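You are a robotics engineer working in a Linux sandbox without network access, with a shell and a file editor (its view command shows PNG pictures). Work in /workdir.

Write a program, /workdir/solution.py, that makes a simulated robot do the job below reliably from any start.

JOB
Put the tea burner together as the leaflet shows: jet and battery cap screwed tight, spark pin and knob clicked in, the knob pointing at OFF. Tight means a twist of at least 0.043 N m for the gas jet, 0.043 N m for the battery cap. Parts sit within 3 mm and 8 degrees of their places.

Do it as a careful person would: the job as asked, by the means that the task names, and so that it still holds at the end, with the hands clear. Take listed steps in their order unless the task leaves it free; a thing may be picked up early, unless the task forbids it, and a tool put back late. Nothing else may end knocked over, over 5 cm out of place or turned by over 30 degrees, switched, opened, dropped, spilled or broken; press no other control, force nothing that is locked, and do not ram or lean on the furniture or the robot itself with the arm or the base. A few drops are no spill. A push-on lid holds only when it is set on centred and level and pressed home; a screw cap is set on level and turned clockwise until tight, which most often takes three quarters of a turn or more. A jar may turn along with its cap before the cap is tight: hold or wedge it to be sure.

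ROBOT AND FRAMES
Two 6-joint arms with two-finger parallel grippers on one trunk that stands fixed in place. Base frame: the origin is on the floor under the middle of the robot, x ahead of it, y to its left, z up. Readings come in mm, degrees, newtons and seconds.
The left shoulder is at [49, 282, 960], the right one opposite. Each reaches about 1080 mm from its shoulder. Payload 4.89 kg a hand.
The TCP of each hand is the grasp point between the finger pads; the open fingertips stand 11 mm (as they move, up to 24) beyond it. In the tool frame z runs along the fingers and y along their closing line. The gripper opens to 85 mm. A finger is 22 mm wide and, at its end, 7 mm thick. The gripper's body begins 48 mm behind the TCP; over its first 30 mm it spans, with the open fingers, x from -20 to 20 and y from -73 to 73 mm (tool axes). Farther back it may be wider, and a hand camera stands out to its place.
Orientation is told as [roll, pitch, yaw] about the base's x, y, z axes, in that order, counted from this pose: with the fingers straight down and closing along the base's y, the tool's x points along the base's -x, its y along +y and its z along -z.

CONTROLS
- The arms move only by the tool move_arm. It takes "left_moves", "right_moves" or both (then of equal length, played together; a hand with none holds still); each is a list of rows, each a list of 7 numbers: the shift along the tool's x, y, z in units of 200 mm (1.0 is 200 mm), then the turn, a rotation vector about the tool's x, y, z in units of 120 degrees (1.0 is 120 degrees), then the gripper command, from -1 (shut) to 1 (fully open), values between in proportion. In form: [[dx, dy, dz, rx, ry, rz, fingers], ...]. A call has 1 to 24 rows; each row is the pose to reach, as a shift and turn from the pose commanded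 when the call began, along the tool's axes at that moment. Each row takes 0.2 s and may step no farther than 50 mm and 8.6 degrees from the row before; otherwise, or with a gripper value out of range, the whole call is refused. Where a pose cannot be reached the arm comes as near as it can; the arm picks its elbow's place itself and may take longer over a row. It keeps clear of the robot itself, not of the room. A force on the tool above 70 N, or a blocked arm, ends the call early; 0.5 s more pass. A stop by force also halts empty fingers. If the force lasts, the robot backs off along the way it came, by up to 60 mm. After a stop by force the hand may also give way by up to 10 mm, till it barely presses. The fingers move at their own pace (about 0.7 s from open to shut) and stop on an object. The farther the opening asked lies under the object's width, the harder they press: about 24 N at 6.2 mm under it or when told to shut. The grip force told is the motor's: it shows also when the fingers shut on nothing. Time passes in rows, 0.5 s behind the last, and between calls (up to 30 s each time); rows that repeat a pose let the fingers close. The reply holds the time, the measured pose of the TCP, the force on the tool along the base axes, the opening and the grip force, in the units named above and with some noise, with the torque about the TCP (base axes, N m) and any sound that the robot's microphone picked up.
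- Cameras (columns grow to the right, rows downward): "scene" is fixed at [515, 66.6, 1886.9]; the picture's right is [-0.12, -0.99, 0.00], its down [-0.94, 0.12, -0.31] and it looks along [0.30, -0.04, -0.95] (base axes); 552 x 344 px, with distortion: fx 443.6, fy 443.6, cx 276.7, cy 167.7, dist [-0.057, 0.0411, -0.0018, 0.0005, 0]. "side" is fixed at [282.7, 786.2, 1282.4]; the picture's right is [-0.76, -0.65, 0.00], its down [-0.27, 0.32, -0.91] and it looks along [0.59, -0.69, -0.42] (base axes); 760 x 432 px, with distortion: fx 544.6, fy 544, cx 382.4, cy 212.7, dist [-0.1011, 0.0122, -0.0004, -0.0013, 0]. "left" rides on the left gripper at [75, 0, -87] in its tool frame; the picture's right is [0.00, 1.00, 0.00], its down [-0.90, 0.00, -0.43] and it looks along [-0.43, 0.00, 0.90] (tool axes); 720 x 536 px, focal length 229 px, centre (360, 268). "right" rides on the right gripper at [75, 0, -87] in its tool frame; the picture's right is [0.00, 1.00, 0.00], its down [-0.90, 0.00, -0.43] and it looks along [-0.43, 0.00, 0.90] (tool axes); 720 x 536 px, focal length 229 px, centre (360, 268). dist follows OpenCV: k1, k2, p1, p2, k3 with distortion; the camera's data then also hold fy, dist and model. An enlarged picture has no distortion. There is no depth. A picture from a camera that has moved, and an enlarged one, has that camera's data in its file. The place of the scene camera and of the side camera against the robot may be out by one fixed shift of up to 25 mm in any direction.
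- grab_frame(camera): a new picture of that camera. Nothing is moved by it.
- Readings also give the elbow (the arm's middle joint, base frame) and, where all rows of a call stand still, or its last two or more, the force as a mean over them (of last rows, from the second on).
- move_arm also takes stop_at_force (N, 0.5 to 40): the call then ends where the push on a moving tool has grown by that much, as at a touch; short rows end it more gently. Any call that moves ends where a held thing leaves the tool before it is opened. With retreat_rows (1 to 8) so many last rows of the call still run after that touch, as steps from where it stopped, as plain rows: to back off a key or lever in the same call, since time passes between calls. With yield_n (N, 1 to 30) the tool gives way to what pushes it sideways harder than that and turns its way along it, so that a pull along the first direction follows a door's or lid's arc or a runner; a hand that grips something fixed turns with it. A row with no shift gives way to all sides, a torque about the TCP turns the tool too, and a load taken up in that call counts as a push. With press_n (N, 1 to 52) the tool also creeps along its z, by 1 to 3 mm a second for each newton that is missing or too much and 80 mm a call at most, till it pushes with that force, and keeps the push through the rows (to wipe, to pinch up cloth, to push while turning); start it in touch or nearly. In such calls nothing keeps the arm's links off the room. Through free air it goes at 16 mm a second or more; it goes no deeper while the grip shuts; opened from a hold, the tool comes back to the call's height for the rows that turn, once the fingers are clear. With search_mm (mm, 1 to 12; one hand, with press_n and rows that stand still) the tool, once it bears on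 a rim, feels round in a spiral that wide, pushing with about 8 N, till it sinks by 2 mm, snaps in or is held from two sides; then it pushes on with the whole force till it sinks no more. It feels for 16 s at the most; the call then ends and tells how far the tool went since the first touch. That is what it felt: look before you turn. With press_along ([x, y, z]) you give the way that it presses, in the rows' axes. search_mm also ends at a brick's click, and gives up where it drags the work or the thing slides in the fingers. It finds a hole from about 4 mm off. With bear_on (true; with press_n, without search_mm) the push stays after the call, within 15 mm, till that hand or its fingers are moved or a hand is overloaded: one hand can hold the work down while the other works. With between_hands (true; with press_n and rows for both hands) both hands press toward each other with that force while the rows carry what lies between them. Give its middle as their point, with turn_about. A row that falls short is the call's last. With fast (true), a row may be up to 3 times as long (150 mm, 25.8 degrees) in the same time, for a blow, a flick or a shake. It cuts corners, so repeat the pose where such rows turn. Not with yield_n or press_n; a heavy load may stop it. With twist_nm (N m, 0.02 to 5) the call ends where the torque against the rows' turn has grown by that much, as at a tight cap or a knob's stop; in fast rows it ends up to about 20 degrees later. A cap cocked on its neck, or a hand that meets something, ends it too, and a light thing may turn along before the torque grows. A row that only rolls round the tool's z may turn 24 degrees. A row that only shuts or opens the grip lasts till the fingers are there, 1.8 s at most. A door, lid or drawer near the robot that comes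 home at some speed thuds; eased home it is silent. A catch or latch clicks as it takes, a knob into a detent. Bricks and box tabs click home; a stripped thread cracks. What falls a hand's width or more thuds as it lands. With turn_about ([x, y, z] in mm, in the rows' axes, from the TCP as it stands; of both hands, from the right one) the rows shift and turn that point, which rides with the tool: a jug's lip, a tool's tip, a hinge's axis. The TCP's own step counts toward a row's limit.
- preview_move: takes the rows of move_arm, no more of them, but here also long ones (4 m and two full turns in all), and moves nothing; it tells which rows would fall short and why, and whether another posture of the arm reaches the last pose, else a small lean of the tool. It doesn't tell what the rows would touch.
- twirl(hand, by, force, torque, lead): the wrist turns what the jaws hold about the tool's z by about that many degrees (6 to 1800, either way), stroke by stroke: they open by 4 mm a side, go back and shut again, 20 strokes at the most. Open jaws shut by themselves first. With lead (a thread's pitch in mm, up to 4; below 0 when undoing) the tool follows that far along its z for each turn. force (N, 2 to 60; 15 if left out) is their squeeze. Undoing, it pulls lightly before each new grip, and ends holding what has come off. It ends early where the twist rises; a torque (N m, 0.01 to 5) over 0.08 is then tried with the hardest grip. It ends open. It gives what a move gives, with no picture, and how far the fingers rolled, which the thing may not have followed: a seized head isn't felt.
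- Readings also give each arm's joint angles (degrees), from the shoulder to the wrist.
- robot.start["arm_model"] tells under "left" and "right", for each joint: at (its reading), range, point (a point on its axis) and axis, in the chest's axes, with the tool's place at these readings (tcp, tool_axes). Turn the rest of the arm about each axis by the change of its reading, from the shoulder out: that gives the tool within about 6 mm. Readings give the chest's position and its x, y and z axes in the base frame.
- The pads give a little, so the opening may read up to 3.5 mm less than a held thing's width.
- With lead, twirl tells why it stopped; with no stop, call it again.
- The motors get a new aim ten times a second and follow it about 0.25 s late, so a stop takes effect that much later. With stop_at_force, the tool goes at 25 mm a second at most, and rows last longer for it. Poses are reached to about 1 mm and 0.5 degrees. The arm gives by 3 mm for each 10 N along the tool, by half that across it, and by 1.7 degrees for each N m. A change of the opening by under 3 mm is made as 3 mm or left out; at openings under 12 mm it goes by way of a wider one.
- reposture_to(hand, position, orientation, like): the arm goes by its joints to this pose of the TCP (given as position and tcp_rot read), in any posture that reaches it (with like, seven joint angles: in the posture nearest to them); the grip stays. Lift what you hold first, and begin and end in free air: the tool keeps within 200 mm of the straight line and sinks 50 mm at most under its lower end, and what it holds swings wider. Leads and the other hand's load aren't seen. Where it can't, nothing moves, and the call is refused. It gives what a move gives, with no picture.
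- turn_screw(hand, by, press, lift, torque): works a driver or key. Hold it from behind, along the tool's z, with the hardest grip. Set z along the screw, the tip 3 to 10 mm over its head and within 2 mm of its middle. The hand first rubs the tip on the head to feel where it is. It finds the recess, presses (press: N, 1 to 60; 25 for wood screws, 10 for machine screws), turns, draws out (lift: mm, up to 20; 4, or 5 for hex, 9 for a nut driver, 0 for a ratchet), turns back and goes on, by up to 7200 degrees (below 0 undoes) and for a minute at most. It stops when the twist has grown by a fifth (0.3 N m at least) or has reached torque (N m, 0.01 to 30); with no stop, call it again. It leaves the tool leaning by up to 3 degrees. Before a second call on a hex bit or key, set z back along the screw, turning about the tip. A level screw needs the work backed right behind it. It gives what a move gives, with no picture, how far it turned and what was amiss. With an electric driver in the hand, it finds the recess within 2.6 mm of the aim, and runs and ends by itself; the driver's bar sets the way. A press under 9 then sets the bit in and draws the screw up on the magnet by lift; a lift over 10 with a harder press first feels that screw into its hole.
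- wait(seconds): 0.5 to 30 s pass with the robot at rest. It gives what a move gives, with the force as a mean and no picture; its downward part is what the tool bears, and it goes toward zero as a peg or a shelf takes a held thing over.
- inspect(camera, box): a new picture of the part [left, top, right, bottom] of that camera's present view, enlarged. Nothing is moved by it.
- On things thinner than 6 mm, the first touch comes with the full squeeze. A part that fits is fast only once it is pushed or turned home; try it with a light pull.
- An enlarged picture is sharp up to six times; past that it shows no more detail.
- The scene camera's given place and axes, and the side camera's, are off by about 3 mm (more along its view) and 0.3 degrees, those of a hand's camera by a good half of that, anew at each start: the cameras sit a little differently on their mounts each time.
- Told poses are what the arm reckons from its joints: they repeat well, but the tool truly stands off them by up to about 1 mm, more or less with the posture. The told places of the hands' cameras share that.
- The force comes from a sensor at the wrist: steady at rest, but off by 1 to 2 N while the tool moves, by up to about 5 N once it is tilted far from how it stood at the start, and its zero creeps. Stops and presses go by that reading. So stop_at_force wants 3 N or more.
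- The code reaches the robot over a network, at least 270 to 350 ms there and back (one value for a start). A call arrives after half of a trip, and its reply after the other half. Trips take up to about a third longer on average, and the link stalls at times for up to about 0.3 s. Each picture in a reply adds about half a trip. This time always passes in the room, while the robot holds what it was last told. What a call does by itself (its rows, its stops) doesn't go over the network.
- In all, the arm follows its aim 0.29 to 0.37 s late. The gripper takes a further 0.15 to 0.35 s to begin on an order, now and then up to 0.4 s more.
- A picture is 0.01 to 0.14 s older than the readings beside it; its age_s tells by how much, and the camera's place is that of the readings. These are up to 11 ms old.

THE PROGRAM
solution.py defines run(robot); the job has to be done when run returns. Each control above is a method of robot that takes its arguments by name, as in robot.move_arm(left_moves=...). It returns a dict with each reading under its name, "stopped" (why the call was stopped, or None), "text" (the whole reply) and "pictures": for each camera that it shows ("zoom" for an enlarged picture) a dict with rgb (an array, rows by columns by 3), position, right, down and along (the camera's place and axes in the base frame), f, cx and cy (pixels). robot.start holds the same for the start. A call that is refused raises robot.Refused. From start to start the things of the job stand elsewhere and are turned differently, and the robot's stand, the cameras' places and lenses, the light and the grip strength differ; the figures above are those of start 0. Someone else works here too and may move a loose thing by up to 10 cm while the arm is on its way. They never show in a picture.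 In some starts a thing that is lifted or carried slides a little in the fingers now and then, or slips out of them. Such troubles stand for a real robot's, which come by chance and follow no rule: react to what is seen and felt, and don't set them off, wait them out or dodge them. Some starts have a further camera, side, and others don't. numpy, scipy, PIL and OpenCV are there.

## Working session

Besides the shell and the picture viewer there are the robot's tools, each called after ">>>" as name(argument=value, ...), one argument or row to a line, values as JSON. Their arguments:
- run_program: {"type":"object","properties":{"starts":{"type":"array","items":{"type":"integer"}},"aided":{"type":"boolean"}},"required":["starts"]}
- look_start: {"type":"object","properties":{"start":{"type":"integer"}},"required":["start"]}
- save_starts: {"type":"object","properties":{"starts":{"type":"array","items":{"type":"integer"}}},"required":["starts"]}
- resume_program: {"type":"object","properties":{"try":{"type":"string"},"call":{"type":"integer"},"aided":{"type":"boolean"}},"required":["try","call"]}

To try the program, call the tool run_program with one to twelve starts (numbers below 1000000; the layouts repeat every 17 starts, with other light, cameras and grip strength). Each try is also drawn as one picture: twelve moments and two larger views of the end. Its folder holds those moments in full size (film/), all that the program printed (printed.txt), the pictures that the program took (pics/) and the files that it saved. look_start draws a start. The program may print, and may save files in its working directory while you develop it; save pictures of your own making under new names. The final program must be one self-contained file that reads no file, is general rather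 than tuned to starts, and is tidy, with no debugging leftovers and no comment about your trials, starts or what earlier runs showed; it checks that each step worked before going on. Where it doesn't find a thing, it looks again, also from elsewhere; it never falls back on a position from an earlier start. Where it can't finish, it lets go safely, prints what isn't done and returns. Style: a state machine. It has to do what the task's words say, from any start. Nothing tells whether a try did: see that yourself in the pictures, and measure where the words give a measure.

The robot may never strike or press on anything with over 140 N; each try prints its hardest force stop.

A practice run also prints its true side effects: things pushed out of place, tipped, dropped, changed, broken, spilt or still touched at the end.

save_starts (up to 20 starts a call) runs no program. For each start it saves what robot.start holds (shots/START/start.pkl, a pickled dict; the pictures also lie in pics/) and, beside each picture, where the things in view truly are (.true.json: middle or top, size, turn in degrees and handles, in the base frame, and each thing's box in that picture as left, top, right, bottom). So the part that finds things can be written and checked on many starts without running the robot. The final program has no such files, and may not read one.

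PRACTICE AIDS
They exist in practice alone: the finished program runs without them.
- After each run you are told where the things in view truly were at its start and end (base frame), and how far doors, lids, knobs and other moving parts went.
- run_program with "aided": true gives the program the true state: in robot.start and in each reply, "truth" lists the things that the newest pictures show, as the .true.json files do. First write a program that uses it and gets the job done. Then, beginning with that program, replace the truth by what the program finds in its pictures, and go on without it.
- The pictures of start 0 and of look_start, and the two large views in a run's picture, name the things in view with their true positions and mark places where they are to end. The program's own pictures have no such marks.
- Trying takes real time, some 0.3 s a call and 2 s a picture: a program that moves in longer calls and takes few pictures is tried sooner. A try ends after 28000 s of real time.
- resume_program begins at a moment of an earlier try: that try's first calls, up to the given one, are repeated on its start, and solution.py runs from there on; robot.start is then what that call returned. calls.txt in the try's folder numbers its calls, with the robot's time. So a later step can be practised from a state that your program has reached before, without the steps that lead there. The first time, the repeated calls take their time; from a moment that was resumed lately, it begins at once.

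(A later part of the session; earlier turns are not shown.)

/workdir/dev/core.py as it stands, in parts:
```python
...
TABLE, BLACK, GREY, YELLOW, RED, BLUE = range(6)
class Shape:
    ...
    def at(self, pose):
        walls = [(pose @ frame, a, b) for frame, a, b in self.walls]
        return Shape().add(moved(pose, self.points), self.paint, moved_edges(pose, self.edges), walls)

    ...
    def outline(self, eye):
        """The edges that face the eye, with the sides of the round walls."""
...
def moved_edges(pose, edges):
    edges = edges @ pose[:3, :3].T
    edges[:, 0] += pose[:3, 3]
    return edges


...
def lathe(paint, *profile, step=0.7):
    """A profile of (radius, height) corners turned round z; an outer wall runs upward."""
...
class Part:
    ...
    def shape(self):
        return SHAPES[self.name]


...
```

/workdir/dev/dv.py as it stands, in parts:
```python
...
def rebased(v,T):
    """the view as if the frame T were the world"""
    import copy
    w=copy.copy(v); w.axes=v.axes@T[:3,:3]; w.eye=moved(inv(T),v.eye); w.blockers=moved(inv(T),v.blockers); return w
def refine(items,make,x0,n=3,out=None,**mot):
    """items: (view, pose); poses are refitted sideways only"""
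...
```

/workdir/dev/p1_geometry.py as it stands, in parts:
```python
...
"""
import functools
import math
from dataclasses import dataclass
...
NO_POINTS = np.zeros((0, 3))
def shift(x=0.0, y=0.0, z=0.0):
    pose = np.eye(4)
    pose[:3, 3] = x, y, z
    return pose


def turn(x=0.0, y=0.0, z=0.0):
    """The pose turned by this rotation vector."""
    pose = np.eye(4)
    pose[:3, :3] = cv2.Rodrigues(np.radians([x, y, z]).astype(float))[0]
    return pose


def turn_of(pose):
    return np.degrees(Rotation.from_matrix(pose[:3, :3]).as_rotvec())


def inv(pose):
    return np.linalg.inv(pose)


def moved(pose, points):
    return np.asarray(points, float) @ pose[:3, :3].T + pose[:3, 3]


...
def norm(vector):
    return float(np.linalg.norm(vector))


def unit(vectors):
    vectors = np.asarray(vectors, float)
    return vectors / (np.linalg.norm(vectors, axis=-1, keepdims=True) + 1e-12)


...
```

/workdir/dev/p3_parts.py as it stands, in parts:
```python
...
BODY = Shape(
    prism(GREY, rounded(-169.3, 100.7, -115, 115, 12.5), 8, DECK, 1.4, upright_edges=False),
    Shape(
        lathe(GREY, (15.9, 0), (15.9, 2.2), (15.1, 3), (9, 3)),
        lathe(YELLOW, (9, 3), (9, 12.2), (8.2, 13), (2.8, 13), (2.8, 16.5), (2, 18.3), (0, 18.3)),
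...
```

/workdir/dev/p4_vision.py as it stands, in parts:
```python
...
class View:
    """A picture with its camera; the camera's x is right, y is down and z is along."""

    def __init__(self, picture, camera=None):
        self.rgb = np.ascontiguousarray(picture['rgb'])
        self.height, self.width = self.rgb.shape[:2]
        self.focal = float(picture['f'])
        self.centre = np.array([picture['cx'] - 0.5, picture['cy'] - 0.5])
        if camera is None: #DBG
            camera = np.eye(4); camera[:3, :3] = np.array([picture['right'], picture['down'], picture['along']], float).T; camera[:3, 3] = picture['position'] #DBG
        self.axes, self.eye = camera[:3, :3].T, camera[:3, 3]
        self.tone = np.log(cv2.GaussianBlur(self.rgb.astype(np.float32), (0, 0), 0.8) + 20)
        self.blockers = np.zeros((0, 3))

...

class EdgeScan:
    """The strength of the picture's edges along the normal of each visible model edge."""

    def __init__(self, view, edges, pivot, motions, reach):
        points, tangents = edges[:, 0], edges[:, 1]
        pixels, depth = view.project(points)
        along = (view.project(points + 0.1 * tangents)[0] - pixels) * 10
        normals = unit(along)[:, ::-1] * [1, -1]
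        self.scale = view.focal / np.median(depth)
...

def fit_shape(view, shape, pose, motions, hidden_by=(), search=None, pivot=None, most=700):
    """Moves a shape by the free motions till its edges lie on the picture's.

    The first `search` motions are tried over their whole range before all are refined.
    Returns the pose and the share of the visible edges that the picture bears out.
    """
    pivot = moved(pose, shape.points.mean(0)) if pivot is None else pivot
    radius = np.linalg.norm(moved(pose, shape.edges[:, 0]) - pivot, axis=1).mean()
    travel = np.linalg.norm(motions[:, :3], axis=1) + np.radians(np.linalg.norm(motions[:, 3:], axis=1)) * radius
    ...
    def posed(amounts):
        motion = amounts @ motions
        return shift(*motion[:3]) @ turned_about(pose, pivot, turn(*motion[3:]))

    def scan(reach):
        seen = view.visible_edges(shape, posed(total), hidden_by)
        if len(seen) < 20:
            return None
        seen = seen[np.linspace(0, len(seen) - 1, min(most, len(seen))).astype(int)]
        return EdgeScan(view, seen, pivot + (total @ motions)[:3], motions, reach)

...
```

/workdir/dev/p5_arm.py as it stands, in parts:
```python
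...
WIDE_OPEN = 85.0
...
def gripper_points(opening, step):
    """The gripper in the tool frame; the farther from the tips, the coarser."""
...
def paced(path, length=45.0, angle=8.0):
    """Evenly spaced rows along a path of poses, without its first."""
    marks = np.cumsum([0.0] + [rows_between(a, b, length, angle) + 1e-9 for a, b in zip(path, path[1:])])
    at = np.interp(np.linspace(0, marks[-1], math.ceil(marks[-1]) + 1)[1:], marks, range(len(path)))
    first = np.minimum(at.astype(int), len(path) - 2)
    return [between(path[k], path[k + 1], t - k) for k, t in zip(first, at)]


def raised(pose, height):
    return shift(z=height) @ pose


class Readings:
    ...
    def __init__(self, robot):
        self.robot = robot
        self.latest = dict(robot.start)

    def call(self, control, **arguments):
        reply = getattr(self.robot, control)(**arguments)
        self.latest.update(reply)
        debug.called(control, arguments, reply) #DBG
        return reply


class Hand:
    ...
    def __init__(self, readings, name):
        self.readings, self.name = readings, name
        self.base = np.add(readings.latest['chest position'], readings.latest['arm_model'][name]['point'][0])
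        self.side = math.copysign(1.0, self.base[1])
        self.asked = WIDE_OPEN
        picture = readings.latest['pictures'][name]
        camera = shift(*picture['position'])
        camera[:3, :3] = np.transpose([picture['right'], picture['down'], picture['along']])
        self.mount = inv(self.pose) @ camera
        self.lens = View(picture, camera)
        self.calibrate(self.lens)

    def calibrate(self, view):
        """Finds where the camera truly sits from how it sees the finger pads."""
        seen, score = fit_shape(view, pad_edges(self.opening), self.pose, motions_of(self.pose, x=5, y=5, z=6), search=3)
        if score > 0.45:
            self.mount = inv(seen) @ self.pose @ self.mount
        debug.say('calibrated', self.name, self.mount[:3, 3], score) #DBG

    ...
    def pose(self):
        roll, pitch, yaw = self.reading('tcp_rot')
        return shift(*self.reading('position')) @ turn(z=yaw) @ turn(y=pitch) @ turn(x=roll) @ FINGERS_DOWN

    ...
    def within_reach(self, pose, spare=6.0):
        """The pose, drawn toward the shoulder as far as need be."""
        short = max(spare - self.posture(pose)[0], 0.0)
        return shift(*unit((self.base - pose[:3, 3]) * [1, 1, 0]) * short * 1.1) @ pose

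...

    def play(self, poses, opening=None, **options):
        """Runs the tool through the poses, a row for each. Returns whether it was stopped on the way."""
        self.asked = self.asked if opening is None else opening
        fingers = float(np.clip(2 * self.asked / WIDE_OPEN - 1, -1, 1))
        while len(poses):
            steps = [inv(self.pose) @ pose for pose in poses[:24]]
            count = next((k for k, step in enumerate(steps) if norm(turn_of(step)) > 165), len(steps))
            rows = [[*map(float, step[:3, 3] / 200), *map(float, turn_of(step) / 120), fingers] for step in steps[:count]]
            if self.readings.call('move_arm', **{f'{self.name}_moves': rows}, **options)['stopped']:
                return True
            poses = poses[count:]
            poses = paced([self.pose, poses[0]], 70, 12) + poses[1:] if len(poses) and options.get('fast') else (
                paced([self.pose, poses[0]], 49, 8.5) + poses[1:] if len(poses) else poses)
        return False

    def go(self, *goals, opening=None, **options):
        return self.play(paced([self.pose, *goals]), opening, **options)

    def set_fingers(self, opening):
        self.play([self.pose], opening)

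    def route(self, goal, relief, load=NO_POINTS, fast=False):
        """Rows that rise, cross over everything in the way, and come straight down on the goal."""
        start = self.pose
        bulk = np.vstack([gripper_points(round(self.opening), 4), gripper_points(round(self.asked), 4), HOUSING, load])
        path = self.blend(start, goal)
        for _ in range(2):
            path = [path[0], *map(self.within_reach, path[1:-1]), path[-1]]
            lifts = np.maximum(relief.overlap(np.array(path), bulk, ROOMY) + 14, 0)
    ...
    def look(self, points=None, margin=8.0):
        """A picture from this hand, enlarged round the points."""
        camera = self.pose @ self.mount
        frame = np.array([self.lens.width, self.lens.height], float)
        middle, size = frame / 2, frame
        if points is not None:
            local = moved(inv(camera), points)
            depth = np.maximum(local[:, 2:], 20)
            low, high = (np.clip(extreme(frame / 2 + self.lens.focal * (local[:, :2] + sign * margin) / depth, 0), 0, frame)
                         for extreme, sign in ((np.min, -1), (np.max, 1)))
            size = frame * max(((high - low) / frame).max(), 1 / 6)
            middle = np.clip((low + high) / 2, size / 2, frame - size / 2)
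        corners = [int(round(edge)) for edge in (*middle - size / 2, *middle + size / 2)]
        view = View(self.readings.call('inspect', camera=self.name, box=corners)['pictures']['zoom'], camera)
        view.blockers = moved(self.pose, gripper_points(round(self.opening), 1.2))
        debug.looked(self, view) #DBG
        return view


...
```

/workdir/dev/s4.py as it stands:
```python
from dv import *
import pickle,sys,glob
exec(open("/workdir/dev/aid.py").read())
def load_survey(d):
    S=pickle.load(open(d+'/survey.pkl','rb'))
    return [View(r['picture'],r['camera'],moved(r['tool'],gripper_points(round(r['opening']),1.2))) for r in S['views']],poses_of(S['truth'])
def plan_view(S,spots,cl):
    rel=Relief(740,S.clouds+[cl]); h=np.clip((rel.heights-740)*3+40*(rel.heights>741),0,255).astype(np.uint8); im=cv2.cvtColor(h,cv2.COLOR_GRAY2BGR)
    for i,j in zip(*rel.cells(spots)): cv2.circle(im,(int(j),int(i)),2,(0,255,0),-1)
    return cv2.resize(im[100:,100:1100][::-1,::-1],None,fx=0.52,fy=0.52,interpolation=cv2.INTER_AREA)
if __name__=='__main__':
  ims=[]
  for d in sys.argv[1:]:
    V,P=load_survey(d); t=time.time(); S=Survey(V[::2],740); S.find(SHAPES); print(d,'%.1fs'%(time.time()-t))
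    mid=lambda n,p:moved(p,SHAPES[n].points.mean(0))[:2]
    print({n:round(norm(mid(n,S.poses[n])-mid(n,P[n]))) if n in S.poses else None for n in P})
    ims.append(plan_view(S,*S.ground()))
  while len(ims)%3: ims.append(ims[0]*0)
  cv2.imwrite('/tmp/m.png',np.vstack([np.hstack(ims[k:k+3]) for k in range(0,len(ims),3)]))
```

View /tmp/m.png

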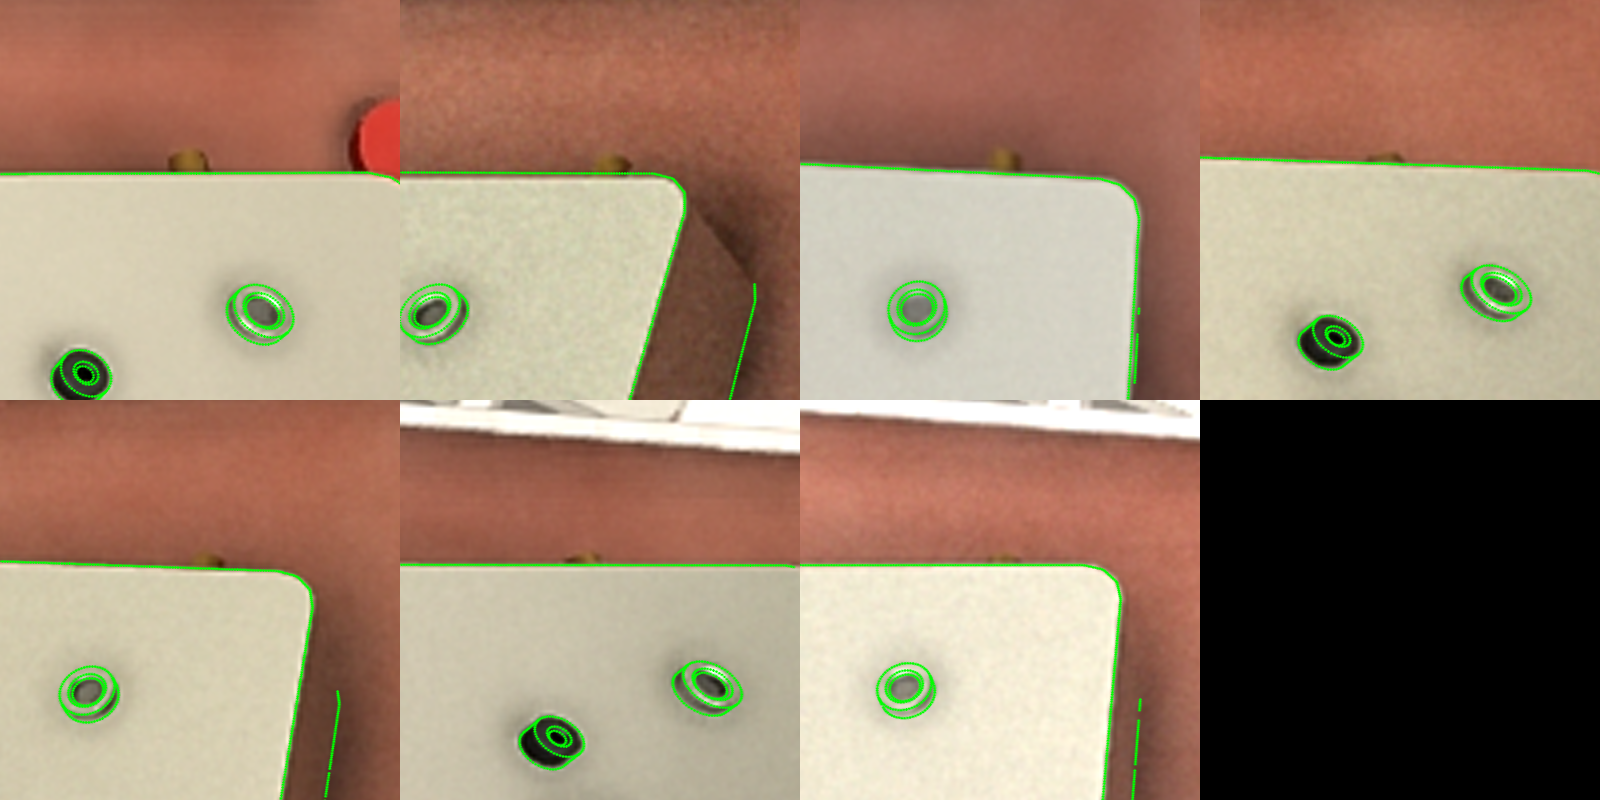

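```bash
cd /workdir/dev; python - <<'E'
s=open('p1_geometry.py').read()
s=s.replace("import functools\n","import copy\nimport functools\n")
open('p1_geometry.py','w').write(s)

s=open('p3_parts.py').read()
s=s.replace("""1.4, upright_edges=False),
""","""1.4, upright_edges=False),
    lathe(YELLOW, (6, 0), (6, 27), (0, 27)).at(shift(100, -70, 32) @ turn(y=90)),
""")
open('p3_parts.py','w').write(s)

s=open('p4_vision.py').read()
a=s.index("        self.blockers = np.zeros"); b=s.index("class EdgeScan")
s=s[:a]+'''        self.fingers = fingers
        self.cell, self.screen = 1.0, 1e6

    def project(self, points):
        """Pixels and depths of points."""
        local = (points - self.eye) @ self.axes.T
        depth = np.maximum(local[..., 2], 1.0)
        return self.centre + self.focal * local[..., :2] / depth[..., None], depth

    def inside(self, pixels, margin=0):
        return np.all((pixels >= margin) & (pixels <= [self.width - 1 - margin, self.height - 1 - margin]), -1)

    def depth_map(self, cloud, fatten):
        pixels, depth = self.project(cloud)
        keep = self.inside(pixels) & (depth > 1)
        columns, rows = (pixels[keep] / self.cell).astype(int).T
        nearest = np.full((int(self.height / self.cell) + 1, int(self.width / self.cell) + 1), 1e6, np.float32)
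        np.minimum.at(nearest, (rows, columns), depth[keep].astype(np.float32))
        return cv2.erode(nearest, np.ones((2 * fatten + 1,) * 2, np.uint8))

    def toward(self, pose, past=()):
        """This view, made ready to look at a thing that the fingers and the clouds may hide."""
        view = copy.copy(self)
        view.cell = float(np.clip(self.focal / self.project(pose[:3, 3])[1], 1.0, 20.0))
        view.screen = np.minimum(view.depth_map(self.fingers, 2), view.depth_map(np.vstack([NO_POINTS, *past]), 1))
        return view

    def shows(self, points, solid):
        """Which points are in the picture, and hidden neither by the solid nor by anything else."""
        pixels, depth = self.project(points)
        nearest = np.minimum(self.depth_map(solid, 0), self.screen)
        columns, rows = np.clip((pixels / self.cell).astype(int), 0, np.subtract(nearest.shape[::-1], 1)).T
        return self.inside(pixels, 4) & (depth < nearest[rows, columns] + 1.5)

    def visible_edges(self, shape, pose):
        edges = moved_edges(pose, shape.outline(moved(inv(pose), self.eye)))
        edges = edges[np.abs((unit(edges[:, 0] - self.eye) * edges[:, 1]).sum(1)) < 0.95]
        return edges[self.shows(edges[:, 0] + 1.2 * unit(edges[:, 2] + edges[:, 3]), moved(pose, shape.points))]


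'''+s[b:]
s=s.replace("def __init__(self, picture, camera=None):","def __init__(self, picture, camera, fingers=NO_POINTS):")
s=s.replace("motions, hidden_by=(), search=None, pivot=None, most=700","motions, search=0, pivot=None, most=700").replace("view.visible_edges(shape, posed(total), hidden_by)","view.visible_edges(shape, posed(total))")
open('p4_vision.py','w').write(s)

s=open('p5_arm.py').read()
s=s.replace("""        view = View(self.readings.call('inspect', camera=self.name, box=corners)['pictures']['zoom'], camera)
        view.blockers = moved(self.pose, gripper_points(round(self.opening), 1.2))
""","""        picture = self.readings.call('inspect', camera=self.name, box=corners)['pictures']['zoom']
        view = View(picture, camera, moved(self.pose, gripper_points(round(self.opening), 1.2)))
""")
s=s.replace("self.calibrate(self.lens)","self.calibrate(self.lens.toward(self.pose))")
a=s.index("    def play("); b=s.index("    def go(")
s=s[:a]+'''    def play(self, poses, opening=None, **options):
        """Runs the tool through the poses, a row for each. Returns whether it was stopped on the way."""
        self.asked = self.asked if opening is None else opening
        fingers = float(np.clip(2 * self.asked / WIDE_OPEN - 1, -1, 1))
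        pace = (140, 24) if options.get('fast') else (49, 8.5)
        for _ in range(len(poses) // 5 + 3):
            poses = paced([self.pose, poses[0]], *pace) + list(poses[1:])
            steps = [inv(self.pose) @ pose for pose in poses[:24]]
            count = next((k for k, step in enumerate(steps) if norm(turn_of(step)) > 165), len(steps))
            rows = [[*map(float, step[:3, 3] / 200), *map(float, turn_of(step) / 120), fingers] for step in steps[:count]]
            if self.readings.call('move_arm', **{f'{self.name}_moves': rows}, **options)['stopped']:
                return True
            poses = poses[count:]
            if not poses:
                return False
        return True

'''+s[b:]
s=s.replace('''        self.play([self.pose], opening)
''','''        self.play([self.pose], opening)

    def rise(self, height):
        return self.go(self.within_reach(raised(self.pose, height), 2))

    def press_down(self, force, search):
        """Pushes straight down, feeling round for the way in."""
        self.play([self.pose] * 3, press_n=force, search_mm=search, press_along=[float(k) for k in -self.pose[2, :3]])
''')
open('p5_arm.py','w').write(s)
E
sed -i 's/^from meas import.*//' dv.py
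python s4.py ../runs/012* | awk '/^ /{printf "%s;", substr($0,15); next}{print ""; print}'
```

```text
body [0.43, 0.06, 0.02];pan support [0.44];drip ring [0.49];trivet [0.19];block [0.32, 0.04, 0.02];burner cup [0.25, 0.02, 0.01];flame ring [0.6];burner cap [0.42, 0.1, 0.04];knob collar [0.42];gas knob [0.4, 0.11, 0.06];battery cap [0.52];gas jet [0.47];battery [0.2, 0.02];spark pin [0.55, 0.11, 0.11, 0.0];trivet [0.19];burner cup [0.25, 0.02];battery [0.2, 0.02];
../runs/012_start102 10.9s

{'body': 2, 'drip ring': 2, 'burner cup': 2, 'flame ring': 3, 'burner cap': 2, 'pan support': 3, 'trivet': 2, 'knob collar': 3, 'battery': 1, 'gas jet': 2, 'spark pin': 2, 'gas knob': 2, 'battery cap': 1, 'block': 3}
body [0.34, 0.07, 0.06];pan support [0.41];drip ring [0.42];trivet [0.21];block [0.19, 0.02, 0.01];burner cup [0.28];flame ring [0.61];burner cap [0.31, 0.12, 0.07];knob collar [0.47];gas knob [0.29, 0.16, 0.02];battery cap [0.56, 0.22];gas jet [0.45];battery [0.17, 0.0];spark pin [0.46, 0.1, 0.07, 0.0];trivet [0.21];burner cup [0.28];gas knob [0.29, 0.02, 0.02];battery [0.17, 0.0];battery [0.17, 0.0];
../runs/012_start103 12.7s

{'body': 1, 'drip ring': 2, 'burner cup': 2, 'flame ring': 1, 'burner cap': 1, 'pan support': 2, 'trivet': 1, 'knob collar': 0, 'battery': 1, 'gas jet': 1, 'spark pin': 1, 'gas knob': 2, 'battery cap': 1}
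body [0.16, 0.06, 0.02];pan support [0.52];drip ring [0.48];trivet [0.19];block [0.49, 0.11, 0.03];burner cup [0.3, 0.04];flame ring [0.68];burner cap [0.3, 0.06, 0.03];knob collar [0.6];gas knob [0.45, 0.13];battery cap [0.53];gas jet [0.61];battery [0.27, 0.02];spark pin [0.59, 0.15, 0.12, 0.0];body [0.16, 0.06, 0.02];trivet [0.19];burner cup [0.3];battery [0.27, 0.02];body [0.16, 0.06, 0.02];
../runs/012_start104 12.3s

{'body': 10, 'drip ring': 4, 'burner cup': 5, 'flame ring': 4, 'burner cap': 4, 'pan support': 1, 'trivet': 1, 'knob collar': 6, 'battery': 1, 'gas jet': 4, 'spark pin': 1, 'gas knob': 2, 'battery cap': 1, 'block': 1}
body [0.53, 0.35, 0.09];pan support [0.43];drip ring [0.56];trivet [0.22];block [0.46, 0.01, 0.01];burner cup [0.36];flame ring [0.69];burner cap [0.45, 0.06];knob collar [0.7];gas knob [0.41, 0.1];battery cap [0.54];gas jet [0.58, 0.18];battery [0.13, 0.0];spark pin [0.54, 0.13, 0.12, 0.0];trivet [0.22];battery [0.13, 0.0];battery [0.13, 0.0];
../runs/012_start105 9.5s

{'body': 1, 'drip ring': 1, 'burner cup': 1, 'flame ring': 1, 'burner cap': 1, 'pan support': 1, 'trivet': 1, 'knob collar': 1, 'battery': 2, 'gas jet': 1, 'spark pin': 1, 'gas knob': 1, 'battery cap': 0, 'block': 1}
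body [0.44, 0.35, 0.05];pan support [0.36];drip ring [0.48];trivet [0.31];block [0.33, 0.02, 0.01];burner cup [0.31];flame ring [0.69];burner cap [0.56, 0.08];knob collar [0.59];gas knob [0.42, 0.22];battery cap [0.56];gas jet [0.55];battery [0.22, 0.0, 0.0];spark pin [0.44, 0.0];battery [0.22, 0.0, 0.0];
../runs/012_start106 7.9s

{'body': 1, 'drip ring': 2, 'burner cup': 1, 'flame ring': 1, 'burner cap': 1, 'pan support': 2, 'trivet': 2, 'knob collar': 2, 'battery': 1, 'gas jet': 1, 'spark pin': 2, 'gas knob': 2, 'battery cap': 1, 'block': 2}
body [0.43, 0.14, 0.02];pan support [0.38];drip ring [0.47];trivet [0.27];block [0.03, 0.03, 0.02];burner cup [0.26, 0.02, 0.02];flame ring [0.7];burner cap [0.53, 0.09];knob collar [0.63];gas knob [0.34, 0.11, 0.02];battery cap [0.54];gas jet [0.46];battery [0.11, 0.07];spark pin [0.12, 0.1, 0.1];trivet [0.27];block [0.23, 0.01, 0.01];burner cup [0.26, 0.02];battery [0.11, 0.07];spark pin [0.53, 0.0];battery [0.11, 0.07];
../runs/012_start107 11.6s

{'body': 2, 'drip ring': 0, 'burner cup': 1, 'flame ring': 1, 'burner cap': 1, 'pan support': 1, 'trivet': 1, 'knob collar': 1, 'battery': 4, 'gas jet': 1, 'spark pin': 2, 'gas knob': 2, 'battery cap': 2, 'block': 1}
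```

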